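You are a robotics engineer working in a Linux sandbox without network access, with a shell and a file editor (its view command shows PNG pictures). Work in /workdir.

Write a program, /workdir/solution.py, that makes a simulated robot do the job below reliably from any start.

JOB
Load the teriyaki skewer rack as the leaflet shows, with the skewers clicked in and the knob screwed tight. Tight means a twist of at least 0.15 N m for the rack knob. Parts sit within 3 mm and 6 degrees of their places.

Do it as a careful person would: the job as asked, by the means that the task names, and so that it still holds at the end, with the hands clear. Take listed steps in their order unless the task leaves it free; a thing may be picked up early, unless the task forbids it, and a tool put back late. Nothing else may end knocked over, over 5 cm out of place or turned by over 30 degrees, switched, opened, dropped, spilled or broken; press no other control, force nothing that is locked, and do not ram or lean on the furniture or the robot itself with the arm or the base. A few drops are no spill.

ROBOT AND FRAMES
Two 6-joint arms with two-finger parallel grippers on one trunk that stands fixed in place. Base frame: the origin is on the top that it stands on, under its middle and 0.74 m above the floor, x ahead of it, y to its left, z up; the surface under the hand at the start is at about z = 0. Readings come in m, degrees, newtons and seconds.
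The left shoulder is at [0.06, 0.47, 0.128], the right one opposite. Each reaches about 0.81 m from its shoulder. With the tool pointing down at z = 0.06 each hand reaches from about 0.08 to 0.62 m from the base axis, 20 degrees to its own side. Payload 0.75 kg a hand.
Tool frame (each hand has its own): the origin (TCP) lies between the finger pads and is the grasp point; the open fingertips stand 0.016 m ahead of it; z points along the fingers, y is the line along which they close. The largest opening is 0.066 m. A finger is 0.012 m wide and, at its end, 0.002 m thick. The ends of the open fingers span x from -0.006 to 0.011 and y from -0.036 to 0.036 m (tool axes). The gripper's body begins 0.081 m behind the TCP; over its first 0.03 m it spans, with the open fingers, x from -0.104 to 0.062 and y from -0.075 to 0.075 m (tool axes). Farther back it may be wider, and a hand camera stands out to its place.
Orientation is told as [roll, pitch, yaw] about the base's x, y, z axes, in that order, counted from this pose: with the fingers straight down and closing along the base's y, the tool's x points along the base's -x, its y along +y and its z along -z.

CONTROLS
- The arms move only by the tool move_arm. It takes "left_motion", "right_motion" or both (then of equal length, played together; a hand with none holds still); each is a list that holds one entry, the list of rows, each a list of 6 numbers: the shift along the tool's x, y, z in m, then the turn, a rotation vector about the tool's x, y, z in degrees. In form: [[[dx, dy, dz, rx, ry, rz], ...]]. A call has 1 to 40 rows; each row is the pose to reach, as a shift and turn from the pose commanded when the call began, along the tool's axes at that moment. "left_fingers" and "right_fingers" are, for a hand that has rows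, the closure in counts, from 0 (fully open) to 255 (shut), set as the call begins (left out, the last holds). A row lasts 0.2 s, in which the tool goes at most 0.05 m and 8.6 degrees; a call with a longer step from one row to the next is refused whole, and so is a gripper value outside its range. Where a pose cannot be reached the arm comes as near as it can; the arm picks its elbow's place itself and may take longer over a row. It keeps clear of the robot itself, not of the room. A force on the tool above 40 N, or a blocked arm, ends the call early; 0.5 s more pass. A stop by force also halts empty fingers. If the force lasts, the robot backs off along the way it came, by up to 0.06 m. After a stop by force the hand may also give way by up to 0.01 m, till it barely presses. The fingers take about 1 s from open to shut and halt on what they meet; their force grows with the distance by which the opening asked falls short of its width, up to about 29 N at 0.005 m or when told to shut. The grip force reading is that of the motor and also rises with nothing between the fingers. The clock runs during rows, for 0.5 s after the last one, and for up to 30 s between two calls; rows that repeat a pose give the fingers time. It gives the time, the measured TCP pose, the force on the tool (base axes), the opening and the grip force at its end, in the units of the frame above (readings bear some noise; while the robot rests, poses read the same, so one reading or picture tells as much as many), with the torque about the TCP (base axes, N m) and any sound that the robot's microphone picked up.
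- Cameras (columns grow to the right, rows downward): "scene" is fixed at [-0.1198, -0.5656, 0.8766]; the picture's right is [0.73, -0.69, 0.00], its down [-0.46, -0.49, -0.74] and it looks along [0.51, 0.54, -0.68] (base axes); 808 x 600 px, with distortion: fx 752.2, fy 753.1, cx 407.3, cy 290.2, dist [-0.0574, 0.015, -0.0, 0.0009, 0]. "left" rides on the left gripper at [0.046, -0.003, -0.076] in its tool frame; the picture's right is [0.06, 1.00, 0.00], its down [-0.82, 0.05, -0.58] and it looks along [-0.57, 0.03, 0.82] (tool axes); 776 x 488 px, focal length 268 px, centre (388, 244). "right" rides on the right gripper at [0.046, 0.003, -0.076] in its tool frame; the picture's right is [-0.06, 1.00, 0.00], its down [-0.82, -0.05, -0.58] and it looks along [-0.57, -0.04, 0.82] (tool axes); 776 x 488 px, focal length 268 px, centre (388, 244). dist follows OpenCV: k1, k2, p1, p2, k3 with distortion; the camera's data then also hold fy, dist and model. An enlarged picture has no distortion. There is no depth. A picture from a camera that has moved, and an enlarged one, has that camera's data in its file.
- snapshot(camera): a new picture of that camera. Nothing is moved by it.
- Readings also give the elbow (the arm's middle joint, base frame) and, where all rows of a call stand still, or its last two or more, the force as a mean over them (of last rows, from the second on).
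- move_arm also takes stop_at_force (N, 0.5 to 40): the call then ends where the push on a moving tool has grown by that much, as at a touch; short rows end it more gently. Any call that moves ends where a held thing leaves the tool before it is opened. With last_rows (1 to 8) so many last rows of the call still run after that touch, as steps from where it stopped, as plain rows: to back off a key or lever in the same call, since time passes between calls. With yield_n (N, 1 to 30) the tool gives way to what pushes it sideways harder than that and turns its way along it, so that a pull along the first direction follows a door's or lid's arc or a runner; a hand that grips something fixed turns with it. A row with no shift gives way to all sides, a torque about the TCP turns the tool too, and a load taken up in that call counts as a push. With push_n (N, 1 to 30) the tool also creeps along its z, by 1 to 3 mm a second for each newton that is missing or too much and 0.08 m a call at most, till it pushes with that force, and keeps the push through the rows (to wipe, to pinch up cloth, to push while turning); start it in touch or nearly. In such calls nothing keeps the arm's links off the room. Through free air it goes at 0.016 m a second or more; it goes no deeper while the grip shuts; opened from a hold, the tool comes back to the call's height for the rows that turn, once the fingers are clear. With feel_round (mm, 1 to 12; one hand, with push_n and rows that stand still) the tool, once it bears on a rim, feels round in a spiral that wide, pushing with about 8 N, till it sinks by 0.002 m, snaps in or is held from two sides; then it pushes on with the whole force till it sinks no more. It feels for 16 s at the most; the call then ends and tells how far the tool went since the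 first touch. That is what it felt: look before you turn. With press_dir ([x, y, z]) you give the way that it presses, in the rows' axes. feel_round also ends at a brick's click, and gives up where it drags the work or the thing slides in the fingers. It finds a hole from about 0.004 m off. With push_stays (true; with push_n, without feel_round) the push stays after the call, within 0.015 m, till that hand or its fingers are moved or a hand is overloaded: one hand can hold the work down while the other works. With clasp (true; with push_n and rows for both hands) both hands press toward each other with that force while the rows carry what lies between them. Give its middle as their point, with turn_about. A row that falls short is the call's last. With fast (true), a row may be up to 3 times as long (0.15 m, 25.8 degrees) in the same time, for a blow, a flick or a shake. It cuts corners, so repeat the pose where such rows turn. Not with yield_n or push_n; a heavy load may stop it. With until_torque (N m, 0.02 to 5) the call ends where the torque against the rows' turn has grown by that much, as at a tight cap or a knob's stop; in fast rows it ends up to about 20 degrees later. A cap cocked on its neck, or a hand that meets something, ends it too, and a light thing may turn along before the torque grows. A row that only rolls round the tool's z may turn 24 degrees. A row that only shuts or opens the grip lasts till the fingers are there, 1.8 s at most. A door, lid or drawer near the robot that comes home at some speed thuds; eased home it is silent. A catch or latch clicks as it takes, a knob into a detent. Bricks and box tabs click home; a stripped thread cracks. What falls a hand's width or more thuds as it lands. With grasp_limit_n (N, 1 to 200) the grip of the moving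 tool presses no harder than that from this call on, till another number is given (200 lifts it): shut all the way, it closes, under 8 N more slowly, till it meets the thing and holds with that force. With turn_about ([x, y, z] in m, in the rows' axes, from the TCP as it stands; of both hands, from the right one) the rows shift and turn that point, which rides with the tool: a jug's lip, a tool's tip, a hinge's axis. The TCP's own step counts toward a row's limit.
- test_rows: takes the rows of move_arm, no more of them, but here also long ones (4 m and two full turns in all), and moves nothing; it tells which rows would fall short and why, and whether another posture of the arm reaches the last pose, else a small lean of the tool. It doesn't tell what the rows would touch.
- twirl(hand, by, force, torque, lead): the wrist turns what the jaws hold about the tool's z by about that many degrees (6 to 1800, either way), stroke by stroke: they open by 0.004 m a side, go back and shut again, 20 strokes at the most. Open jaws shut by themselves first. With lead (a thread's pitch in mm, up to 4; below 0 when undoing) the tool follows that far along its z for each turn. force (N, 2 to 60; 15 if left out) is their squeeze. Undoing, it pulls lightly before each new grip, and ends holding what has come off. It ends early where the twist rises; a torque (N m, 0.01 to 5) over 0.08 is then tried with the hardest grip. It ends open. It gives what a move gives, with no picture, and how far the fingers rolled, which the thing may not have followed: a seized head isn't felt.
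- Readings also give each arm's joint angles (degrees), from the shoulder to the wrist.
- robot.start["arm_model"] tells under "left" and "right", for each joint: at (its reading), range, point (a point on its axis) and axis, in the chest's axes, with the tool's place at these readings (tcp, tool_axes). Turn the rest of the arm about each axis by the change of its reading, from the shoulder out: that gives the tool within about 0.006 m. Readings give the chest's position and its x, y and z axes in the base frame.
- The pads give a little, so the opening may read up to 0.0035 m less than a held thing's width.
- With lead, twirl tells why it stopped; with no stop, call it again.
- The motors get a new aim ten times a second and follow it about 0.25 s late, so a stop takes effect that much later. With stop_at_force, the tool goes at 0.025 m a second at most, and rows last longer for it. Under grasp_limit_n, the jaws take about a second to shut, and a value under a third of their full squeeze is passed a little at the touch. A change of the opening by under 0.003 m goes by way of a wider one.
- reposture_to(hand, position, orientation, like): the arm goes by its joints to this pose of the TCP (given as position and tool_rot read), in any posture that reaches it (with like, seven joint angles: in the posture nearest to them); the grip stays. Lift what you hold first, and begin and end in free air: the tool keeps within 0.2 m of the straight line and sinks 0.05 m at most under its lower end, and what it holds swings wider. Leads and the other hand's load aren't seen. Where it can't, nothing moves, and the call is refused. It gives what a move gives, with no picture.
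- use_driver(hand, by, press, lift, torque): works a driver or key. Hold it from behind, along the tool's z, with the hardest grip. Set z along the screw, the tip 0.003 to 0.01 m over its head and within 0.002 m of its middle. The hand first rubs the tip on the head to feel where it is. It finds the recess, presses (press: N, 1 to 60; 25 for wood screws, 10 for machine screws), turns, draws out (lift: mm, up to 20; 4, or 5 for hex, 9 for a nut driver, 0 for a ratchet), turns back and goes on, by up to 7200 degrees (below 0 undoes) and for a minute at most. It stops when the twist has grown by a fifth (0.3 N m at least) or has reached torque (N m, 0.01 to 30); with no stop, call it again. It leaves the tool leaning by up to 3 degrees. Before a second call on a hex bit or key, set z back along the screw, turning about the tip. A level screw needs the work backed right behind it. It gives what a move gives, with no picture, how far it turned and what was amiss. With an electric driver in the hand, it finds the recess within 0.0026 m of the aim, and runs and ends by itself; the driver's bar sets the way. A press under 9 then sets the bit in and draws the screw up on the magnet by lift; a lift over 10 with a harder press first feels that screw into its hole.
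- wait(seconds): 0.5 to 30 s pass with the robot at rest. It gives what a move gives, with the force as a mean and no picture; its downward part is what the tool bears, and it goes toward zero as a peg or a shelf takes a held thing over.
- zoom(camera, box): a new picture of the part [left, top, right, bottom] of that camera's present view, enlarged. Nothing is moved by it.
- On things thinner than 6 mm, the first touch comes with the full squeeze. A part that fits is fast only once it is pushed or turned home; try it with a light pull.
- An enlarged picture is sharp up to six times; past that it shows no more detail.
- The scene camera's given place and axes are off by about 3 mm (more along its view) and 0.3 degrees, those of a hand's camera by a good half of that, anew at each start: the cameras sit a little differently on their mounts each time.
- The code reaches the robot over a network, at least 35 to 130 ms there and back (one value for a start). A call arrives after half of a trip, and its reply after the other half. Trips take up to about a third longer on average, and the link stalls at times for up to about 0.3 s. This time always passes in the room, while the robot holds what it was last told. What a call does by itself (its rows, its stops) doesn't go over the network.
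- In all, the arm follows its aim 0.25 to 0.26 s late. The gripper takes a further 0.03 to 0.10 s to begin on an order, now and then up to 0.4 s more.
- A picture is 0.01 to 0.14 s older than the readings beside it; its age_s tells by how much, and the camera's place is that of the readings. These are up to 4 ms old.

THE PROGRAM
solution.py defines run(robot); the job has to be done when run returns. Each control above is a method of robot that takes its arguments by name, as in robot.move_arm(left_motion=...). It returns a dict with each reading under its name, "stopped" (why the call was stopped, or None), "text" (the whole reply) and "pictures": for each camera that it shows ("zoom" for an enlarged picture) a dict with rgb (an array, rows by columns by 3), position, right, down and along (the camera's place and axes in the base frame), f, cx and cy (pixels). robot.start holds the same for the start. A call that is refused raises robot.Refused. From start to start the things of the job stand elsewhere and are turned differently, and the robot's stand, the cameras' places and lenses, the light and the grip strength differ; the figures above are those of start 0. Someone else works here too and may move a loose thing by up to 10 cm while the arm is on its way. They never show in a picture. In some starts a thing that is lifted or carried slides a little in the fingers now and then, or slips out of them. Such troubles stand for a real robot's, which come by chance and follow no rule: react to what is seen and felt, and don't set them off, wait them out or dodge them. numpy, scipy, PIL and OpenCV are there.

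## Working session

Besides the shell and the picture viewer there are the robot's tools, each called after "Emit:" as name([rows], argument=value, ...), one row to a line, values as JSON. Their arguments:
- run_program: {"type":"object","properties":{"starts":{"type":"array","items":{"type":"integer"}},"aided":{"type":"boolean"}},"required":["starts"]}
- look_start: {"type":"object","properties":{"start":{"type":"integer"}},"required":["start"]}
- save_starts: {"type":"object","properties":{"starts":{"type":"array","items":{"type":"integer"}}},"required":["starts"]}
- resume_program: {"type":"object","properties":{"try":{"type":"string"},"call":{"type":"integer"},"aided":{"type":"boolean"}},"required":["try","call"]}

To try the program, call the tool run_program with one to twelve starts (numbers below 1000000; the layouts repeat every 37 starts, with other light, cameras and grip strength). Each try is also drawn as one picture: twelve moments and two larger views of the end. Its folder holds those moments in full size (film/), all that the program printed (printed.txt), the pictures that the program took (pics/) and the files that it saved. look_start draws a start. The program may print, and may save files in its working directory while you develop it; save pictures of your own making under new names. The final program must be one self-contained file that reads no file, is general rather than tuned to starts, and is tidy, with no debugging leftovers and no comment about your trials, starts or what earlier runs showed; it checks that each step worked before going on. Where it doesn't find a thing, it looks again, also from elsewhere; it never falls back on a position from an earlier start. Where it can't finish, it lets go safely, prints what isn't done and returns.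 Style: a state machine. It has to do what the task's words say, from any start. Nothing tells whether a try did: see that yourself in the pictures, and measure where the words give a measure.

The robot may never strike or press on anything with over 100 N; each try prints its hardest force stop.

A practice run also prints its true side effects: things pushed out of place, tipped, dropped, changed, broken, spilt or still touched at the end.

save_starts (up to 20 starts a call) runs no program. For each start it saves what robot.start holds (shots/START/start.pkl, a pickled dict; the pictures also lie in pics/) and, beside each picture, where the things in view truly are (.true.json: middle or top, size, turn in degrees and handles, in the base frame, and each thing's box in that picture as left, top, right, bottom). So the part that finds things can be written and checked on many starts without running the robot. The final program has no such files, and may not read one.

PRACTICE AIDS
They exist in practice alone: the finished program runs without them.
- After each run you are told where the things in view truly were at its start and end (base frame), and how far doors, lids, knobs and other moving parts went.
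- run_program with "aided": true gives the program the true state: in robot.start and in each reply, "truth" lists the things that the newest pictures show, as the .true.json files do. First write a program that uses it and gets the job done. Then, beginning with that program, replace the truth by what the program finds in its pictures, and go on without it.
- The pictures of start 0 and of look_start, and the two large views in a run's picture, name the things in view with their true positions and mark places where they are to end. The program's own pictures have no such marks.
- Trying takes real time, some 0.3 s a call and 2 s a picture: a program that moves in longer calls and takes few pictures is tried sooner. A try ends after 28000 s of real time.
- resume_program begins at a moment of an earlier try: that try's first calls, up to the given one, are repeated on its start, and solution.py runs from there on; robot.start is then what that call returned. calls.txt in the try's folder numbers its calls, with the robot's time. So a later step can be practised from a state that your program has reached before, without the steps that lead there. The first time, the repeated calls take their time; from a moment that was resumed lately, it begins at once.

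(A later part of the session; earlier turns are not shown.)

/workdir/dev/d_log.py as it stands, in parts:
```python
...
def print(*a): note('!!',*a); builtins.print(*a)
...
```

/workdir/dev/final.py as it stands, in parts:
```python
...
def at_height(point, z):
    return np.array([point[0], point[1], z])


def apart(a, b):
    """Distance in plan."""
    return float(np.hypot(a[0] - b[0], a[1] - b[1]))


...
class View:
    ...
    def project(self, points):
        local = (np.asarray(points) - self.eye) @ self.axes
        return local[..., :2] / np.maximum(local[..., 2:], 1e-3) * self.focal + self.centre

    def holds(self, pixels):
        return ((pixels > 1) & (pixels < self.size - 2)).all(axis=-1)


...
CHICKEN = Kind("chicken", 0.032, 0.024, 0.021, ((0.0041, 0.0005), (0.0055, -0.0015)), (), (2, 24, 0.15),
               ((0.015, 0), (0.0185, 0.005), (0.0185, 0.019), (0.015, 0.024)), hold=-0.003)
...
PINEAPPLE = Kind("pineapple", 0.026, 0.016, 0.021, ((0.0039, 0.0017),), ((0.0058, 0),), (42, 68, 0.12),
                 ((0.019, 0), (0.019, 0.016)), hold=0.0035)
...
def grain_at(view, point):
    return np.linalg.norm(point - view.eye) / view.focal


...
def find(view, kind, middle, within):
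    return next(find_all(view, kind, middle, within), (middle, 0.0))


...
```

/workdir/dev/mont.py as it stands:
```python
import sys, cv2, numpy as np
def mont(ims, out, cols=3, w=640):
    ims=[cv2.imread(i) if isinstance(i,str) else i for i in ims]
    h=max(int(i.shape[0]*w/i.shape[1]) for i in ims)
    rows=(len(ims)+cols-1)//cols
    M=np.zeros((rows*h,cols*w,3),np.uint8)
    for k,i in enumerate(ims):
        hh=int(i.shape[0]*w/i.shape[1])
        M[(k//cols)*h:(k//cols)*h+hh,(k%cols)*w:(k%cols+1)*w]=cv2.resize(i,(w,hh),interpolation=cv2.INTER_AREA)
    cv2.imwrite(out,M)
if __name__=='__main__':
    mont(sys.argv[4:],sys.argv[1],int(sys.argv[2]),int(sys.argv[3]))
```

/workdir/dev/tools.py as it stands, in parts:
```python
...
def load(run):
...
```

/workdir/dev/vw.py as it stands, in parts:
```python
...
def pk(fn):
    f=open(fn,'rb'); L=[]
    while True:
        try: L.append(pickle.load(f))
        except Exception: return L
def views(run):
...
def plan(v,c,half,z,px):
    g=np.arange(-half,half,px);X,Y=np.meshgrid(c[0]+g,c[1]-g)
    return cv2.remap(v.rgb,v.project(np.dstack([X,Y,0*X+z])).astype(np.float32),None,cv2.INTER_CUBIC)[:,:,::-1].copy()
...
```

Emit:
run_program(starts=[49,50,51,52,53,54,55,56,57,58,59,60])

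```text
start 49: the program ran to its end; ended at 2095 s after 1601 calls; force stops 0; side effects: none; picture: runs/037_start49/film.png
truly, at the start (base frame, m): skewer rack middle [0.379, 0.096, 0.094], turned -89.0 degrees; chicken chunk middle [0.179, 0.421, 0.02], turned 94.0 degrees; chicken chunk middle [0.183, 0.349, 0.02], turned 141.0 degrees; chicken chunk middle [0.188, 0.277, 0.02], turned -172.0 degrees; mushroom cap middle [0.222, -0.066, 0.021], turned 114.0 degrees; mushroom cap middle [0.213, -0.138, 0.021], turned 161.0 degrees; mushroom cap middle [0.204, -0.209, 0.021], turned -152.0 degrees; chicken chunk middle [0.251, 0.426, 0.02], turned 156.0 degrees; chicken chunk middle [0.255, 0.354, 0.02], turned -157.0 degrees; chicken chunk middle [0.26, 0.282, 0.02], turned -110.0 degrees; pineapple chunk middle [0.292, -0.075, 0.018], turned 176.0 degrees; pineapple chunk middle [0.283, -0.148, 0.018], turned -137.0 degrees; pineapple chunk middle [0.275, -0.22, 0.018], turned -90.0 degrees; broccoli crown middle [0.365, -0.084, 0.029], turned -153.0 degrees; broccoli crown middle [0.356, -0.156, 0.029], turned -106.0 degrees; broccoli crown middle [0.346, -0.227, 0.029], turned -59.0 degrees
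truly, at the end (base frame, m): skewer rack middle [0.378, 0.096, 0.094], turned -89.0 degrees; chicken chunk middle [0.406, 0.146, 0.088], turned 28.0 degrees; chicken chunk middle [0.408, 0.045, 0.042], turned 9.0 degrees; chicken chunk middle [0.408, 0.045, 0.088], turned -165.0 degrees; mushroom cap middle [0.409, 0.046, 0.065], turned 134.0 degrees; mushroom cap middle [0.319, 0.094, 0.065], turned 175.0 degrees; mushroom cap middle [0.405, 0.147, 0.065], turned -138.0 degrees; chicken chunk middle [0.319, 0.095, 0.042], turned 126.0 degrees; chicken chunk middle [0.405, 0.146, 0.042], turned 161.0 degrees; chicken chunk middle [0.319, 0.094, 0.088], turned -124.0 degrees; pineapple chunk middle [0.406, 0.045, 0.108], turned -168.0 degrees; pineapple chunk middle [0.318, 0.094, 0.108], turned -122.0 degrees; pineapple chunk middle [0.406, 0.144, 0.108], turned -67.0 degrees; broccoli crown middle [0.41, 0.048, 0.135], turned -150.0 degrees; broccoli crown middle [0.319, 0.094, 0.135], turned -59.0 degrees; broccoli crown middle [0.405, 0.147, 0.135], turned -29.0 degrees
approach: the mushroom cannot be measured
The knob is down and tightened with 0.31 N m.

start 50: the program ran to its end; ended at 1938 s after 1399 calls; force stops 0; side effects: none; picture: runs/037_start50/film.png
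truly, at the start (base frame, m): skewer rack middle [0.395, 0.144, 0.094], turned -91.0 degrees; chicken chunk middle [0.203, 0.488, 0.02], turned 103.0 degrees; chicken chunk middle [0.219, 0.418, 0.02], turned 150.0 degrees; chicken chunk middle [0.235, 0.348, 0.02], turned -163.0 degrees; mushroom cap middle [0.266, -0.021, 0.021], turned 125.0 degrees; mushroom cap middle [0.27, -0.093, 0.021], turned 172.0 degrees; mushroom cap middle [0.275, -0.164, 0.021], turned -141.0 degrees; chicken chunk middle [0.273, 0.505, 0.02], turned 165.0 degrees; chicken chunk middle [0.289, 0.434, 0.02], turned -148.0 degrees; chicken chunk middle [0.305, 0.364, 0.02], turned -101.0 degrees; pineapple chunk middle [0.336, -0.016, 0.018], turned -173.0 degrees; pineapple chunk middle [0.341, -0.089, 0.018], turned -126.0 degrees; pineapple chunk middle [0.347, -0.161, 0.018], turned -79.0 degrees; broccoli crown middle [0.41, -0.011, 0.029], turned -142.0 degrees; broccoli crown middle [0.414, -0.083, 0.029], turned -95.0 degrees; broccoli crown middle [0.418, -0.155, 0.029], turned -48.0 degrees
truly, at the end (base frame, m): skewer rack middle [0.395, 0.144, 0.094], turned -91.0 degrees; chicken chunk middle [0.337, 0.146, 0.088], turned 47.0 degrees; chicken chunk middle [0.423, 0.093, 0.042], turned -118.0 degrees; chicken chunk middle [0.338, 0.145, 0.042], turned 178.0 degrees; mushroom cap middle [0.422, 0.094, 0.065], turned 151.0 degrees; mushroom cap middle [0.339, 0.145, 0.065], turned -167.0 degrees; mushroom cap middle [0.424, 0.195, 0.065], turned -139.0 degrees; chicken chunk middle [0.426, 0.194, 0.042], turned 97.0 degrees; chicken chunk middle [0.424, 0.093, 0.088], turned 175.0 degrees; chicken chunk middle [0.426, 0.193, 0.088], turned -147.0 degrees; pineapple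 chunk middle [0.422, 0.092, 0.108], turned -159.0 degrees; pineapple chunk middle [0.337, 0.143, 0.108], turned -112.0 degrees; pineapple chunk middle [0.428, 0.192, 0.108], turned -55.0 degrees; broccoli crown middle [0.424, 0.093, 0.135], turned -111.0 degrees; broccoli crown middle [0.336, 0.146, 0.135], turned -86.0 degrees; broccoli crown middle [0.425, 0.193, 0.135], turned -19.0 degrees
The knob is down and tightened with 0.31 N m.

start 51: the program ran to its end; ended at 2164 s after 1644 calls; force stops 0; side effects: none; picture: runs/037_start51/film.png
truly, at the start (base frame, m): skewer rack middle [0.361, 0.089, 0.094], turned -91.0 degrees; chicken chunk middle [0.171, 0.39, 0.02], turned 89.0 degrees; chicken chunk middle [0.17, 0.318, 0.02], turned 136.0 degrees; chicken chunk middle [0.169, 0.246, 0.02], turned -177.0 degrees; mushroom cap middle [0.23, -0.084, 0.021], turned 122.0 degrees; mushroom cap middle [0.231, -0.156, 0.021], turned 169.0 degrees; mushroom cap middle [0.232, -0.228, 0.021], turned -144.0 degrees; chicken chunk middle [0.243, 0.389, 0.02], turned 151.0 degrees; chicken chunk middle [0.242, 0.317, 0.02], turned -162.0 degrees; chicken chunk middle [0.241, 0.245, 0.02], turned -115.0 degrees; pineapple chunk middle [0.3, -0.083, 0.018], turned -176.0 degrees; pineapple chunk middle [0.302, -0.157, 0.018], turned -129.0 degrees; pineapple chunk middle [0.304, -0.229, 0.018], turned -82.0 degrees; broccoli crown middle [0.374, -0.082, 0.029], turned -145.0 degrees; broccoli crown middle [0.375, -0.154, 0.029], turned -98.0 degrees; broccoli crown middle [0.375, -0.226, 0.029], turned -51.0 degrees
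truly, at the end (base frame, m): skewer rack middle [0.36, 0.09, 0.094], turned -91.0 degrees; chicken chunk middle [0.388, 0.14, 0.088], turned 59.0 degrees; chicken chunk middle [0.387, 0.038, 0.042], turned 128.0 degrees; chicken chunk middle [0.387, 0.04, 0.088], turned -164.0 degrees; mushroom cap middle [0.386, 0.039, 0.065], turned 143.0 degrees; mushroom cap middle [0.3, 0.091, 0.065], turned -170.0 degrees; mushroom cap middle [0.388, 0.14, 0.065], turned -131.0 degrees; chicken chunk middle [0.301, 0.092, 0.042], turned 127.0 degrees; chicken chunk middle [0.388, 0.14, 0.042], turned 168.0 degrees; chicken chunk middle [0.301, 0.09, 0.088], turned -123.0 degrees; pineapple chunk middle [0.386, 0.04, 0.108], turned 173.0 degrees; pineapple chunk middle [0.301, 0.089, 0.108], turned -101.0 degrees; pineapple chunk middle [0.389, 0.138, 0.108], turned -57.0 degrees; broccoli crown middle [0.387, 0.04, 0.135], turned -140.0 degrees; broccoli crown middle [0.3, 0.09, 0.135], turned -52.0 degrees; broccoli crown middle [0.388, 0.14, 0.135], turned -23.0 degrees
The knob is down and tightened with 0.30 N m.

start 52: the program ran to its end; ended at 1736 s after 1312 calls; force stops 0; side effects: none; picture: runs/037_start52/film.png
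truly, at the start (base frame, m): skewer rack middle [0.382, 0.139, 0.094], turned -93.0 degrees; chicken chunk middle [0.248, 0.47, 0.02], turned 82.0 degrees; chicken chunk middle [0.238, 0.399, 0.02], turned 129.0 degrees; chicken chunk middle [0.228, 0.327, 0.02], turned 176.0 degrees; mushroom cap middle [0.212, -0.028, 0.021], turned 119.0 degrees; mushroom cap middle [0.21, -0.1, 0.021], turned 166.0 degrees; mushroom cap middle [0.207, -0.172, 0.021], turned -147.0 degrees; chicken chunk middle [0.319, 0.46, 0.02], turned 144.0 degrees; chicken chunk middle [0.309, 0.389, 0.02], turned -169.0 degrees; chicken chunk middle [0.3, 0.317, 0.02], turned -122.0 degrees; pineapple chunk middle [0.282, -0.031, 0.018], turned -179.0 degrees; pineapple chunk middle [0.281, -0.104, 0.018], turned -132.0 degrees; pineapple chunk middle [0.28, -0.176, 0.018], turned -85.0 degrees; broccoli crown middle [0.356, -0.033, 0.029], turned -148.0 degrees; broccoli crown middle [0.354, -0.105, 0.029], turned -101.0 degrees; broccoli crown middle [0.351, -0.177, 0.029], turned -54.0 degrees
truly, at the end (base frame, m): skewer rack middle [0.381, 0.139, 0.094], turned -94.0 degrees; chicken chunk middle [0.406, 0.088, 0.042], turned 37.0 degrees; chicken chunk middle [0.324, 0.143, 0.042], turned 101.0 degrees; chicken chunk middle [0.413, 0.188, 0.042], turned 157.0 degrees; mushroom cap middle [0.407, 0.088, 0.065], turned 151.0 degrees; mushroom cap middle [0.322, 0.143, 0.065], turned -170.0 degrees; mushroom cap middle [0.412, 0.188, 0.065], turned -136.0 degrees; chicken chunk middle [0.406, 0.087, 0.088], turned 97.0 degrees; chicken chunk middle [0.322, 0.143, 0.088], turned 158.0 degrees; chicken chunk middle [0.413, 0.188, 0.088], turned -151.0 degrees; pineapple chunk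 middle [0.404, 0.087, 0.108], turned -161.0 degrees; pineapple chunk middle [0.322, 0.142, 0.108], turned -115.0 degrees; pineapple chunk middle [0.413, 0.186, 0.108], turned -58.0 degrees; broccoli crown middle [0.407, 0.088, 0.135], turned -137.0 degrees; broccoli crown middle [0.322, 0.142, 0.135], turned -89.0 degrees; broccoli crown middle [0.411, 0.187, 0.135], turned -20.0 degrees
The knob is down and tightened with 0.32 N m.

start 53: the program ran to its end; ended at 2083 s after 1508 calls; force stops 0; side effects: none; picture: runs/037_start53/film.png
truly, at the start (base frame, m): skewer rack middle [0.388, 0.136, 0.094], turned -89.0 degrees; chicken chunk middle [0.227, 0.481, 0.02], turned 98.0 degrees; chicken chunk middle [0.237, 0.41, 0.02], turned 145.0 degrees; chicken chunk middle [0.247, 0.339, 0.02], turned -168.0 degrees; mushroom cap middle [0.282, -0.026, 0.021], turned 120.0 degrees; mushroom cap middle [0.281, -0.098, 0.021], turned 167.0 degrees; mushroom cap middle [0.28, -0.17, 0.021], turned -146.0 degrees; chicken chunk middle [0.299, 0.491, 0.02], turned 160.0 degrees; chicken chunk middle [0.308, 0.42, 0.02], turned -153.0 degrees; chicken chunk middle [0.318, 0.349, 0.02], turned -106.0 degrees; pineapple chunk middle [0.352, -0.027, 0.018], turned -178.0 degrees; pineapple chunk middle [0.352, -0.101, 0.018], turned -131.0 degrees; pineapple chunk middle [0.352, -0.173, 0.018], turned -84.0 degrees; broccoli crown middle [0.426, -0.028, 0.029], turned -147.0 degrees; broccoli crown middle [0.425, -0.1, 0.029], turned -100.0 degrees; broccoli crown middle [0.424, -0.172, 0.029], turned -53.0 degrees
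truly, at the end (base frame, m): skewer rack middle [0.388, 0.136, 0.094], turned -89.0 degrees; chicken chunk middle [0.418, 0.086, 0.042], turned -77.0 degrees; chicken chunk middle [0.329, 0.135, 0.042], turned 121.0 degrees; chicken chunk middle [0.33, 0.136, 0.088], turned 169.0 degrees; mushroom cap middle [0.419, 0.087, 0.065], turned 142.0 degrees; mushroom cap middle [0.33, 0.136, 0.065], turned -178.0 degrees; mushroom cap middle [0.416, 0.188, 0.065], turned -139.0 degrees; chicken chunk middle [0.416, 0.186, 0.042], turned 94.0 degrees; chicken chunk middle [0.418, 0.086, 0.088], turned 175.0 degrees; chicken chunk middle [0.416, 0.187, 0.088], turned -147.0 degrees; pineapple chunk middle [0.417, 0.086, 0.108], turned -164.0 degrees; pineapple chunk middle [0.329, 0.133, 0.108], turned -118.0 degrees; pineapple chunk middle [0.418, 0.187, 0.108], turned -63.0 degrees; broccoli crown middle [0.417, 0.087, 0.135], turned -144.0 degrees; broccoli crown middle [0.329, 0.135, 0.135], turned -99.0 degrees; broccoli crown middle [0.416, 0.187, 0.135], turned -24.0 degrees
The knob is down and tightened with 0.30 N m.

start 54: the program ran to its end; ended at 2059 s after 1483 calls; force stops 0; side effects: none; picture: runs/037_start54/film.png
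truly, at the start (base frame, m): skewer rack middle [0.377, 0.14, 0.094], turned -93.0 degrees; chicken chunk middle [0.225, 0.468, 0.02], turned 103.0 degrees; chicken chunk middle [0.241, 0.398, 0.02], turned 150.0 degrees; chicken chunk middle [0.257, 0.328, 0.02], turned -163.0 degrees; mushroom cap middle [0.257, -0.033, 0.021], turned 123.0 degrees; mushroom cap middle [0.259, -0.105, 0.021], turned 170.0 degrees; mushroom cap middle [0.261, -0.177, 0.021], turned -143.0 degrees; chicken chunk middle [0.295, 0.484, 0.02], turned 165.0 degrees; chicken chunk middle [0.311, 0.414, 0.02], turned -148.0 degrees; chicken chunk middle [0.327, 0.344, 0.02], turned -101.0 degrees; pineapple chunk middle [0.327, -0.031, 0.018], turned -175.0 degrees; pineapple chunk middle [0.33, -0.104, 0.018], turned -128.0 degrees; pineapple chunk middle [0.333, -0.177, 0.018], turned -81.0 degrees; broccoli crown middle [0.401, -0.028, 0.029], turned -144.0 degrees; broccoli crown middle [0.402, -0.1, 0.029], turned -97.0 degrees; broccoli crown middle [0.404, -0.173, 0.029], turned -50.0 degrees
truly, at the end (base frame, m): skewer rack middle [0.377, 0.14, 0.094], turned -93.0 degrees; chicken chunk middle [0.403, 0.089, 0.042], turned -48.0 degrees; chicken chunk middle [0.32, 0.142, 0.042], turned 129.0 degrees; chicken chunk middle [0.404, 0.088, 0.088], turned 180.0 degrees; mushroom cap middle [0.405, 0.089, 0.065], turned 152.0 degrees; mushroom cap middle [0.32, 0.142, 0.065], turned -171.0 degrees; mushroom cap middle [0.41, 0.19, 0.065], turned -139.0 degrees; chicken chunk middle [0.409, 0.189, 0.042], turned 106.0 degrees; chicken chunk middle [0.32, 0.141, 0.088], turned 172.0 degrees; chicken chunk middle [0.41, 0.189, 0.088], turned 116.0 degrees; pineapple chunk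 middle [0.403, 0.088, 0.108], turned -160.0 degrees; pineapple chunk middle [0.32, 0.141, 0.108], turned -115.0 degrees; pineapple chunk middle [0.409, 0.187, 0.108], turned -108.0 degrees; broccoli crown middle [0.404, 0.089, 0.135], turned -137.0 degrees; broccoli crown middle [0.318, 0.143, 0.135], turned -99.0 degrees; broccoli crown middle [0.409, 0.188, 0.135], turned -20.0 degrees
thread: stopped in row 8 (left hand): the held thing left the tool; the commanded pose is now the measured one
thread: stopped in row 10 (left hand): the held thing left the tool; the commanded pose is now the measured one
pick: stopped in row 10 (left hand): the held thing left the tool; the commanded pose is now the measured one
The knob is down and tightened with 0.38 N m.

start 55: the program ran to its end; ended at 2664 s after 2004 calls; force stops 0; side effects: none; picture: runs/037_start55/film.png
truly, at the start (base frame, m): skewer rack middle [0.379, 0.141, 0.094], turned -93.0 degrees; chicken chunk middle [0.239, 0.496, 0.02], turned 92.0 degrees; chicken chunk middle [0.242, 0.424, 0.02], turned 139.0 degrees; chicken chunk middle [0.245, 0.352, 0.02], turned -174.0 degrees; mushroom cap middle [0.303, -0.022, 0.021], turned 120.0 degrees; mushroom cap middle [0.302, -0.094, 0.021], turned 167.0 degrees; mushroom cap middle [0.301, -0.166, 0.021], turned -146.0 degrees; chicken chunk middle [0.311, 0.499, 0.02], turned 154.0 degrees; chicken chunk middle [0.314, 0.427, 0.02], turned -159.0 degrees; chicken chunk middle [0.317, 0.355, 0.02], turned -112.0 degrees; pineapple chunk middle [0.373, -0.023, 0.018], turned -178.0 degrees; pineapple chunk middle [0.373, -0.096, 0.018], turned -131.0 degrees; pineapple chunk middle [0.373, -0.168, 0.018], turned -84.0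 degrees; broccoli crown middle [0.447, -0.023, 0.029], turned -147.0 degrees; broccoli crown middle [0.445, -0.095, 0.029], turned -100.0 degrees; broccoli crown middle [0.444, -0.167, 0.029], turned -53.0 degrees
truly, at the end (base frame, m): skewer rack middle [0.379, 0.141, 0.094], turned -93.0 degrees; chicken chunk middle [0.409, 0.191, 0.042], turned -26.0 degrees; chicken chunk middle [0.406, 0.088, 0.042], turned 134.0 degrees; chicken chunk middle [0.32, 0.143, 0.042], turned 171.0 degrees; mushroom cap middle [0.405, 0.091, 0.065], turned 145.0 degrees; mushroom cap middle [0.319, 0.145, 0.065], turned 174.0 degrees; mushroom cap middle [0.409, 0.191, 0.065], turned -139.0 degrees; chicken chunk middle [0.405, 0.088, 0.088], turned 100.0 degrees; chicken chunk middle [0.32, 0.143, 0.088], turned 159.0 degrees; chicken chunk middle [0.41, 0.188, 0.088], turned -148.0 degrees; pineapple chunk middle [0.403, 0.088, 0.108], turned 167.0 degrees; pineapple chunk middle [0.319, 0.142, 0.108], turned -121.0 degrees; pineapple chunk middle [0.411, 0.187, 0.108], turned -66.0 degrees; broccoli crown middle [0.404, 0.088, 0.135], turned -72.0 degrees; broccoli crown middle [0.32, 0.145, 0.135], turned -72.0 degrees; broccoli crown middle [0.408, 0.189, 0.135], turned -30.0 degrees
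thread: stopped in row 11 (left hand): the held thing left the tool; the commanded pose is now the measured one
put_down: stopped in row 21 (left hand): the held thing left the tool; the commanded pose is now the measured one
thread: the piece does not pass the tip
pick: the arm fell short
inspect: the fingers have missed the broccoli
The knob is down and tightened with 0.28 N m.

start 56: the program ran to its end; ended at 2421 s after 1828 calls; force stops 0; side effects: none; picture: runs/037_start56/film.png
truly, at the start (base frame, m): skewer rack middle [0.388, 0.135, 0.094], turned -90.0 degrees; chicken chunk middle [0.232, 0.48, 0.02], turned 76.0 degrees; chicken chunk middle [0.215, 0.41, 0.02], turned 123.0 degrees; chicken chunk middle [0.198, 0.34, 0.02], turned 170.0 degrees; mushroom cap middle [0.208, -0.028, 0.021], turned 119.0 degrees; mushroom cap middle [0.205, -0.1, 0.021], turned 166.0 degrees; mushroom cap middle [0.203, -0.172, 0.021], turned -147.0 degrees; chicken chunk middle [0.302, 0.463, 0.02], turned 138.0 degrees; chicken chunk middle [0.285, 0.393, 0.02], turned -175.0 degrees; pineapple chunk middle [0.278, -0.031, 0.018], turned -179.0 degrees; pineapple chunk middle [0.276, -0.104, 0.018], turned -132.0 degrees; pineapple chunk middle [0.275, -0.177, 0.018], turned -85.0 degrees; broccoli crown middle [0.352, -0.033, 0.029], turned -148.0 degrees; broccoli crown middle [0.349, -0.105, 0.029], turned -101.0 degrees; broccoli crown middle [0.346, -0.177, 0.029], turned -54.0 degrees; skewer brace middle [0.423, 0.462, 0.007], turned -31.0 degrees
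truly, at the end (base frame, m): skewer rack middle [0.388, 0.135, 0.094], turned -90.0 degrees; chicken chunk middle [0.416, 0.086, 0.042], turned -72.0 degrees; chicken chunk middle [0.331, 0.136, 0.088], turned 129.0 degrees; chicken chunk middle [0.417, 0.187, 0.088], turned 117.0 degrees; mushroom cap middle [0.417, 0.085, 0.065], turned 27.0 degrees; mushroom cap middle [0.329, 0.134, 0.065], turned 19.0 degrees; mushroom cap middle [0.419, 0.185, 0.065], turned -136.0 degrees; chicken chunk middle [0.419, 0.185, 0.042], turned 75.0 degrees; chicken chunk middle [0.33, 0.137, 0.042], turned 105.0 degrees; chicken chunk middle [0.416, 0.085, 0.088], turned -141.0 degrees; pineapple chunk middle [0.415, 0.085, 0.108], turned -161.0 degrees; pineapple chunk middle [0.329, 0.134, 0.108], turned -115.0 degrees; pineapple chunk middle [0.419, 0.186, 0.108], turned -18.0 degrees; broccoli crown middle [0.416, 0.084, 0.135], turned -141.0 degrees; broccoli crown middle [0.329, 0.135, 0.135], turned -89.0 degrees; broccoli crown middle [0.416, 0.186, 0.135], turned -72.0 degrees
approach: the skewer is not where it was
pick: the fingers have missed the chicken
The knob is down and tightened with 0.24 N m.

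start 57: the program ran to its end; ended at 2145 s after 1631 calls; force stops 0; side effects: none; picture: runs/037_start57/film.png
truly, at the start (base frame, m): skewer rack middle [0.359, 0.133, 0.094], turned -90.0 degrees; chicken chunk middle [0.26, 0.446, 0.02], turned 88.0 degrees; chicken chunk middle [0.257, 0.374, 0.02], turned 135.0 degrees; chicken chunk middle [0.254, 0.302, 0.02], turned -178.0 degrees; mushroom cap middle [0.213, -0.022, 0.021], turned 122.0 degrees; mushroom cap middle [0.214, -0.094, 0.021], turned 169.0 degrees; mushroom cap middle [0.216, -0.166, 0.021], turned -144.0 degrees; chicken chunk middle [0.332, 0.443, 0.02], turned 150.0 degrees; chicken chunk middle [0.329, 0.371, 0.02], turned -163.0 degrees; chicken chunk middle [0.326, 0.299, 0.02], turned -116.0 degrees; pineapple chunk middle [0.283, -0.021, 0.018], turned -176.0 degrees; pineapple chunk middle [0.285, -0.094, 0.018], turned -129.0 degrees; pineapple chunk middle [0.288, -0.166, 0.018], turned -82.0 degrees; broccoli crown middle [0.357, -0.018, 0.029], turned -145.0 degrees; broccoli crown middle [0.358, -0.09, 0.029], turned -98.0 degrees; broccoli crown middle [0.359, -0.163, 0.029], turned -51.0 degrees
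truly, at the end (base frame, m): skewer rack middle [0.358, 0.132, 0.094], turned -89.0 degrees; chicken chunk middle [0.389, 0.082, 0.042], turned 45.0 degrees; mushroom cap middle [0.387, 0.081, 0.065], turned 144.0 degrees; mushroom cap middle [0.301, 0.131, 0.065], turned -169.0 degrees; mushroom cap middle [0.386, 0.182, 0.065], turned -136.0 degrees; chicken chunk middle [0.388, 0.082, 0.088], turned 105.0 degrees; chicken chunk middle [0.299, 0.132, 0.088], turned 166.0 degrees; chicken chunk middle [0.388, 0.183, 0.088], turned -151.0 degrees; pineapple chunk middle [0.386, 0.081, 0.108], turned -146.0 degrees; pineapple chunk middle [0.299, 0.13, 0.108], turned -140.0 degrees; pineapple chunk middle [0.386, 0.182, 0.108], turned -79.0 degrees; broccoli crown middle [0.388, 0.083, 0.135], turned -112.0 degrees; broccoli crown middle [0.3, 0.132, 0.135], turned -89.0 degrees; broccoli crown middle [0.385, 0.183, 0.135], turned 4.0 degrees; skewer brace middle [0.344, 0.132, 0.169], turned -88.0 degrees; steel skewer middle [0.386, 0.183, 0.095], turned -114.0 degrees
thread: stopped in row 11 (left hand): the held thing left the tool; the commanded pose is now the measured one
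pick: stopped in row 10 (left hand): the held thing left the tool; the commanded pose is now the measured one
The knob is down and tightened with 0.34 N m.

start 58: the program ran to its end; ended at 1979 s after 1471 calls; force stops 0; side effects: none; picture: runs/037_start58/film.png
truly, at the start (base frame, m): skewer rack middle [0.364, 0.137, 0.094], turned -89.0 degrees; chicken chunk middle [0.217, 0.458, 0.02], turned 100.0 degrees; chicken chunk middle [0.229, 0.387, 0.02], turned 147.0 degrees; chicken chunk middle [0.242, 0.316, 0.02], turned -166.0 degrees; mushroom cap middle [0.242, -0.021, 0.021], turned 121.0 degrees; mushroom cap middle [0.242, -0.093, 0.021], turned 168.0 degrees; mushroom cap middle [0.242, -0.165, 0.021], turned -145.0 degrees; chicken chunk middle [0.288, 0.47, 0.02], turned 162.0 degrees; chicken chunk middle [0.3, 0.4, 0.02], turned -151.0 degrees; chicken chunk middle [0.313, 0.329, 0.02], turned -104.0 degrees; pineapple chunk middle [0.312, -0.021, 0.018], turned -177.0 degrees; pineapple chunk middle [0.313, -0.094, 0.018], turned -130.0 degrees; pineapple chunk middle [0.314, -0.167, 0.018], turned -83.0 degrees; broccoli crown middle [0.386, -0.021, 0.029], turned -146.0 degrees; broccoli crown middle [0.386, -0.093, 0.029], turned -99.0 degrees; broccoli crown middle [0.386, -0.165, 0.029], turned -52.0 degrees
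truly, at the end (base frame, m): skewer rack middle [0.393, 0.128, 0.094], turned -90.0 degrees; chicken chunk middle [0.421, 0.077, 0.042], turned -144.0 degrees; chicken chunk middle [0.336, 0.127, 0.042], turned 127.0 degrees; chicken chunk middle [0.423, 0.077, 0.088], turned -175.0 degrees; mushroom cap middle [0.421, 0.076, 0.065], turned 150.0 degrees; mushroom cap middle [0.334, 0.127, 0.065], turned -175.0 degrees; mushroom cap middle [0.423, 0.177, 0.065], turned -136.0 degrees; chicken chunk middle [0.422, 0.179, 0.042], turned 116.0 degrees; chicken chunk middle [0.334, 0.129, 0.088], turned 165.0 degrees; chicken chunk middle [0.423, 0.177, 0.088], turned -152.0 degrees; pineapple chunk middle [0.422, 0.078, 0.108], turned 146.0 degrees; pineapple chunk middle [0.335, 0.126, 0.108], turned -116.0 degrees; pineapple chunk middle [0.424, 0.175, 0.108], turned -58.0 degrees; broccoli crown middle [0.423, 0.078, 0.135], turned -117.0 degrees; broccoli crown middle [0.333, 0.128, 0.135], turned -90.0 degrees; broccoli crown middle [0.423, 0.178, 0.135], turned -25.0 degrees
thread: stopped in row 11 (left hand): the held thing left the tool; the commanded pose is now the measured one
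sight_rack: the rack cannot be measured
sight_rack: the rack cannot be measured
pick: stopped in row 10 (left hand): the held thing left the tool; the commanded pose is now the measured one
The knob is down and tightened with 0.32 N m.

start 59: the program ran to its end; ended at 1808 s after 1327 calls; force stops 0; side effects: none; picture: runs/037_start59/film.png
truly, at the start (base frame, m): skewer rack middle [0.407, 0.144, 0.094], turned -89.0 degrees; chicken chunk middle [0.228, 0.455, 0.02], turned 85.0 degrees; chicken chunk middle [0.223, 0.383, 0.02], turned 132.0 degrees; chicken chunk middle [0.217, 0.311, 0.02], turned 179.0 degrees; mushroom cap middle [0.252, -0.019, 0.021], turned 123.0 degrees; mushroom cap middle [0.254, -0.091, 0.021], turned 170.0 degrees; mushroom cap middle [0.256, -0.163, 0.021], turned -143.0 degrees; chicken chunk middle [0.3, 0.449, 0.02], turned 147.0 degrees; chicken chunk middle [0.294, 0.377, 0.02], turned -166.0 degrees; chicken chunk middle [0.289, 0.305, 0.02], turned -119.0 degrees; pineapple chunk middle [0.322, -0.017, 0.018], turned -175.0 degrees; pineapple chunk middle [0.325, -0.09, 0.018], turned -128.0 degrees; pineapple chunk middle [0.329, -0.162, 0.018], turned -81.0 degrees; broccoli crown middle [0.396, -0.014, 0.029], turned -144.0 degrees; broccoli crown middle [0.398, -0.086, 0.029], turned -97.0 degrees; broccoli crown middle [0.4, -0.158, 0.029], turned -50.0 degrees
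truly, at the end (base frame, m): skewer rack middle [0.407, 0.144, 0.094], turned -89.0 degrees; chicken chunk middle [0.436, 0.093, 0.042], turned 175.0 degrees; chicken chunk middle [0.348, 0.142, 0.042], turned 94.0 degrees; chicken chunk middle [0.434, 0.194, 0.042], turned 159.0 degrees; mushroom cap middle [0.436, 0.093, 0.065], turned 155.0 degrees; mushroom cap middle [0.35, 0.142, 0.065], turned -168.0 degrees; mushroom cap middle [0.434, 0.195, 0.065], turned -137.0 degrees; chicken chunk middle [0.437, 0.092, 0.088], turned 108.0 degrees; chicken chunk middle [0.35, 0.141, 0.088], turned 165.0 degrees; chicken chunk middle [0.434, 0.193, 0.088], turned -145.0 degrees; pineapple chunk middle [0.434, 0.094, 0.108], turned 175.0 degrees; pineapple chunk middle [0.347, 0.141, 0.108], turned -113.0 degrees; pineapple chunk middle [0.434, 0.193, 0.108], turned -55.0 degrees; broccoli crown middle [0.438, 0.093, 0.135], turned -159.0 degrees; broccoli crown middle [0.348, 0.142, 0.135], turned -85.0 degrees; broccoli crown middle [0.434, 0.194, 0.135], turned -18.0 degrees
The knob is down and tightened with 0.36 N m.

start 60: the program ran to its end; ended at 1870 s after 1458 calls; force stops 0; side effects: none; picture: runs/037_start60/film.png
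truly, at the start (base frame, m): skewer rack middle [0.385, 0.143, 0.094], turned -89.0 degrees; chicken chunk middle [0.219, 0.462, 0.02], turned 78.0 degrees; chicken chunk middle [0.204, 0.391, 0.02], turned 125.0 degrees; chicken chunk middle [0.189, 0.321, 0.02], turned 172.0 degrees; mushroom cap middle [0.223, -0.023, 0.021], turned 125.0 degrees; mushroom cap middle [0.228, -0.095, 0.021], turned 172.0 degrees; mushroom cap middle [0.234, -0.167, 0.021], turned -141.0 degrees; chicken chunk middle [0.289, 0.447, 0.02], turned 140.0 degrees; chicken chunk middle [0.274, 0.377, 0.02], turned -173.0 degrees; chicken chunk middle [0.26, 0.306, 0.02], turned -126.0 degrees; pineapple chunk middle [0.294, -0.018, 0.018], turned -173.0 degrees; pineapple chunk middle [0.299, -0.091, 0.018], turned -126.0 degrees; pineapple chunk middle [0.306, -0.163, 0.018], turned -79.0 degrees; broccoli crown middle [0.367, -0.012, 0.029], turned -142.0 degrees; broccoli crown middle [0.372, -0.084, 0.029], turned -95.0 degrees; broccoli crown middle [0.377, -0.156, 0.029], turned -48.0 degrees
truly, at the end (base frame, m): skewer rack middle [0.385, 0.143, 0.094], turned -89.0 degrees; chicken chunk middle [0.416, 0.095, 0.042], turned 173.0 degrees; chicken chunk middle [0.326, 0.143, 0.042], turned -135.0 degrees; chicken chunk middle [0.413, 0.195, 0.042], turned 161.0 degrees; mushroom cap middle [0.416, 0.095, 0.065], turned 144.0 degrees; mushroom cap middle [0.328, 0.142, 0.065], turned -162.0 degrees; mushroom cap middle [0.412, 0.195, 0.065], turned -132.0 degrees; chicken chunk middle [0.415, 0.095, 0.088], turned 98.0 degrees; chicken chunk middle [0.328, 0.143, 0.088], turned 159.0 degrees; chicken chunk middle [0.412, 0.195, 0.088], turned -149.0 degrees; pineapple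 chunk middle [0.414, 0.094, 0.108], turned -158.0 degrees; pineapple chunk middle [0.326, 0.141, 0.108], turned -111.0 degrees; pineapple chunk middle [0.414, 0.194, 0.108], turned -73.0 degrees; broccoli crown middle [0.415, 0.095, 0.135], turned -155.0 degrees; broccoli crown middle [0.326, 0.144, 0.135], turned -112.0 degrees; broccoli crown middle [0.412, 0.195, 0.135], turned -17.0 degrees
approach: the chicken cannot be measured
thread: the piece sticks on the tip
The knob is down and tightened with 0.30 N m.
```

```bash
cd /workdir; ls runs/037_start55; ls runs/037_start55/film; cat runs/037_start55/printed.txt | head -20; grep -l "tilt" runs/03[5-7]*/*.txt | head; cd dev; cat > t50.py <<'EOF'
from vw import *
for r in sorted(glob.glob('/workdir/runs/03[0-6]*')):
    try: L=pk(r+'/log.pkl')
    except Exception: continue
    S={}
    for n,nm,kw,d,dt in L:
        for t in (d.get('truth') or []) if isinstance(d,dict) else []:
            if t['name'][:4] in('chic','pine') and (t.get('tilt') or 0)>160:
                S.setdefault((t['name'][:4],round(t['centre'][2],2)),[]).append(n)
    if S: print(os.path.basename(r),{k:(v[0],v[-1]) for k,v in S.items()})
EOF
python t50.py
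```

```text
calls.txt
film
film.png
pics
printed.txt
solution.py
00_0s.png
01_50s.png
02_142s.png
03_221s.png
04_432s.png
05_661s.png
06_904s.png
07_1115s.png
08_1529s.png
09_1878s.png
10_2433s.png
11_2664s.png
thread: stopped in row 11 (left hand): the held thing left the tool; the commanded pose is now the measured one
put_down: stopped in row 21 (left hand): the held thing left the tool; the commanded pose is now the measured one
thread: the piece does not pass the tip
pick: the arm fell short
inspect: the fingers have missed the broccoli
The knob is down and tightened with 0.28 N m.
runs/035_start223/out.txt
runs/035_start259/out.txt
runs/035_start261/out.txt
runs/035_start262/out.txt
runs/035_start263/out.txt
runs/035_start264/out.txt
runs/035_start265/out.txt
runs/035_start266/out.txt
runs/035_start267/out.txt
runs/035_start268/out.txt
030_start37 {('chic', 0.02): (408, 416)}
030_start39 {('pine', 0.02): (308, 405)}
030_start80 {('chic', 0.02): (246, 434), ('chic', 0.01): (321, 434)}
030_start85 {('chic', 0.01): (412, 420)}
031_start38 {('chic', 0.02): (243, 948), ('pine', 0.1): (934, 934), ('pine', 0.06): (935, 936), ('pine', 0.05): (937, 942), ('pine', 0.04): (943, 947), ('pine', 0.03): (948, 948)}
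031_start39 {('pine', 0.02): (505, 791)}
031_start40 {('chic', 0.01): (341, 885)}
031_start41 {('pine', 0.02): (631, 876), ('pine', 0.07): (679, 861), ('pine', 0.22): (681, 860), ('pine', 0.04): (683, 867), ('pine', 0.03): (685, 872), ('pine', 0.01): (694, 1104), ('pine', 0.06): (736, 859), ('pine', 0.05): (740, 740)}
031_start42 {('chic', 0.09): (263, 263), ('chic', 0.06): (264, 265), ('chic', 0.05): (266, 269), ('chic', 0.04): (270, 274), ('chic', 0.03): (275, 275)}
031_start48 {('pine', 0.02): (534, 840)}
032_start7 {('pine', 0.02): (1153, 1359), ('pine', 0.08): (1345, 1346), ('pine', 0.22): (1347, 1400), ('pine', 0.07): (1348, 1348), ('pine', 0.04): (1349, 1350), ('pine', 0.03): (1351, 1354), ('pine', 0.01): (1360, 1395), ('pine', 0.05): (1396, 1397), ('pine', 0.21): (1401, 1401), ('pine', 0.2): (1402, 1403), ('pine', 0.19): (1404, 1407), ('pine', 0.18): (1408, 1412), ('pine', 0.17): (1413, 1413), ('pine', 0.16): (1414, 1414), ('pine', 0.15): (1415, 1415), ('pine', 0.13): (1416, 1416), ('pine', 0.12): (1417, 1417), ('pine', 0.11): (1418, 2541)}
032_start82 {('pine', 0.01): (1223, 1344), ('pine', 0.07): (1291, 1294), ('pine', 0.22): (1293, 1349), ('pine', 0.04): (1295, 1296), ('pine', 0.03): (1297, 1300), ('pine', 0.02): (1301, 1304), ('pine', 0.05): (1345, 1346), ('pine', 0.21): (1350, 1357), ('pine', 0.2): (1351, 1361), ('pine', 0.19): (1362, 1365), ('pine', 0.18): (1366, 1370), ('pine', 0.16): (1371, 1371), ('pine', 0.15): (1372, 1372), ('pine', 0.13): (1373, 1373), ('pine', 0.12): (1374, 1374), ('pine', 0.11): (1375, 2359)}
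032_start83 {('pine', 0.02): (1323, 1376), ('pine', 0.06): (1377, 1378), ('pine', 0.22): (1379, 1381), ('pine', 0.21): (1382, 1386), ('pine', 0.2): (1383, 1390), ('pine', 0.19): (1391, 1394), ('pine', 0.18): (1395, 1399), ('pine', 0.16): (1400, 1400), ('pine', 0.15): (1401, 1401), ('pine', 0.13): (1402, 1402), ('pine', 0.12): (1403, 1403), ('pine', 0.11): (1404, 2541)}
```

View /workdir/runs/037_start55/film.png

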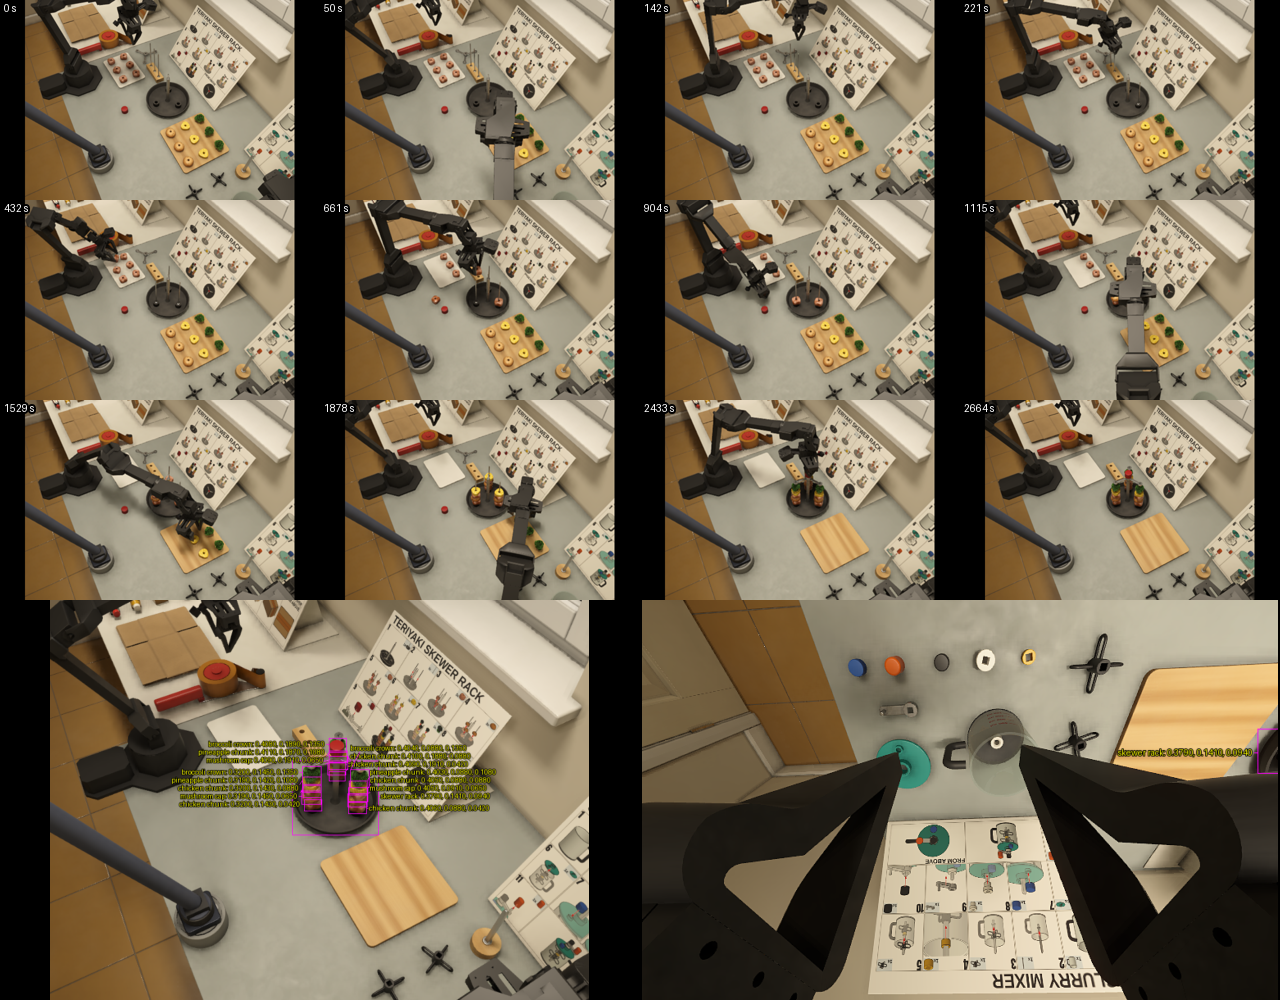

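```bash
cd /workdir/dev; cat mont.py | head -20; cat > t51.py <<'EOF'
from vw import *
out=[]
for r in sorted(glob.glob('/workdir/runs/03[0-6]*')):
    name=os.path.basename(r)
    try:
        T={n:d.get('truth') for n,nm,kw,d,dt in pk(r+'/log.pkl') if isinstance(d,dict)};V=views(name)
    except Exception: continue
    for v in V:
        k=getattr(v,'kind','')
        if getattr(v,'by','') in('approach','look_round') and k in('chicken','pineapple') and T.get(v.n) and v.file:
            g=np.reshape(v.args[0],(-1,3))[0]
            c=[t for t in T[v.n] if t['name'].startswith(k[:4]) and apart(t['centre'],g)<.02]
            if not c: continue
            t=c[0];tilt=t.get('tilt') or 0
            if 10<tilt<165: continue
            out.append((k,tilt>90,name,v.n,g,t))
pickle.dump(out,open('t51.pkl','wb'))
import collections
print(collections.Counter((o[0],o[1]) for o in out)); print([o for o in out if o[1]][0])
EOF
python t51.py | tail -3
cat > t52.py <<'EOF'
from vw import *
O=pickle.load(open('t51.pkl','rb'));ims=[]
for k in (CHICKEN,PINEAPPLE):
    for b in (0,1):
        S=[o for o in O if o[0]==k.name and o[1]==b]
        for i in np.linspace(0,len(S)-1,6).astype(int):
            o=S[i];v=[v for v in views(o[2]) if v.n==o[3]][0]
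            m,s=find(v,k._replace(hues=None),at_height(o[4],o[5]['centre'][2]+k.height/2),.016)
            ims.append(plan(v,m,.026,m[2],.00025)[:208,:208])
cv2.imwrite('/workdir/pics/m1.png',np.vstack([np.hstack(ims[i:i+6]) for i in range(0,24,6)]))
EOF
python t52.py | tail -3
```

```text
import sys, cv2, numpy as np
def mont(ims, out, cols=3, w=640):
    ims=[cv2.imread(i) if isinstance(i,str) else i for i in ims]
    h=max(int(i.shape[0]*w/i.shape[1]) for i in ims)
    rows=(len(ims)+cols-1)//cols
    M=np.zeros((rows*h,cols*w,3),np.uint8)
    for k,i in enumerate(ims):
        hh=int(i.shape[0]*w/i.shape[1])
        M[(k//cols)*h:(k//cols)*h+hh,(k%cols)*w:(k%cols+1)*w]=cv2.resize(i,(w,hh),interpolation=cv2.INTER_AREA)
    cv2.imwrite(out,M)
if __name__=='__main__':
    mont(sys.argv[4:],sys.argv[1],int(sys.argv[2]),int(sys.argv[3]))
Counter({('chicken', False): 974, ('pineapple', False): 682, ('pineapple', True): 24})
('pineapple', True, '031_start41', 829, array([0.23, 0.08, 0.03]), {'name': 'pineapple chunk', 'centre': [0.228, 0.083, 0.008], 'size': [0.038, 0.038, 0.016], 'yaw': -138.0, 'tilt': 180, 'foot_top_z': [0.0, 0.016]})Traceback (most recent call last):
  File "/workdir/dev/t52.py", line 7, in <module>
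    o=S[i];v=[v for v in views(o[2]) if v.n==o[3]][0]
      ~^^^
IndexError: list index out of range
```

View /workdir/pics/m1.png

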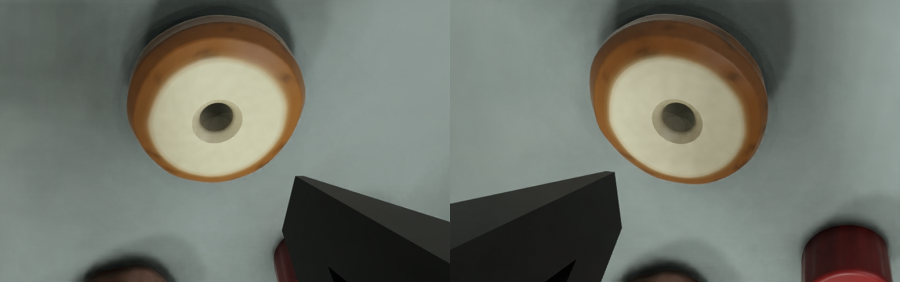

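```bash
cd /workdir/dev; cat > t52.py <<'EOF'
from vw import *
O=pickle.load(open('t51.pkl','rb'));ims=[]
C=[]
for name in ('030_start37','030_start80','030_start85','031_start38','031_start40','031_start42'):
    T={n:d.get('truth') for n,nm,kw,d,dt in pk('/workdir/runs/'+name+'/log.pkl') if isinstance(d,dict)};c=[]
    for v in views(name):
        for t in T.get(v.n) or []:
            if t['name'][:4]=='chic' and (t.get('tilt') or 0)>150 and v.file and v.holds(v.project(np.array(t['centre']))):
                c.append((grain_at(v,np.array(t['centre'])),('chicken',True,name,v.n,np.array(t['centre']),t)))
    c.sort(key=lambda x:x[0]);C+=[x[1] for x in c[:1]];print(name,[(round(x[0]*1e3,2),x[1][5]['tilt']) for x in c[:2]])
O+=C
for k in (CHICKEN,PINEAPPLE):
    for b in (0,1):
        S=[o for o in O if o[0]==k.name and o[1]==b]
        for i in np.linspace(0,len(S)-1,6).astype(int):
            o=S[i];v=[v for v in views(o[2]) if v.n==o[3]][0]
            m,s=find(v,k._replace(hues=None),at_height(o[4],o[5]['centre'][2]+k.height/2),.012)
            ims.append(plan(v,m,.026,m[2],.00025)[:208,:208])
cv2.imwrite('/workdir/pics/m1.png',np.vstack([np.hstack(ims[i:i+6]) for i in range(0,24,6)]))
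EOF
python t52.py | tail -8
```

```text
030_start37 [(np.float64(0.57), 180), (np.float64(0.57), 180)]
030_start80 [(np.float64(0.54), 180), (np.float64(0.54), 180)]
030_start85 [(np.float64(0.58), 180), (np.float64(0.6), 180)]
031_start38 [(np.float64(0.18), 180), (np.float64(0.18), 180)]
031_start40 [(np.float64(0.48), 180), (np.float64(1.01), 180)]
031_start42 []
```

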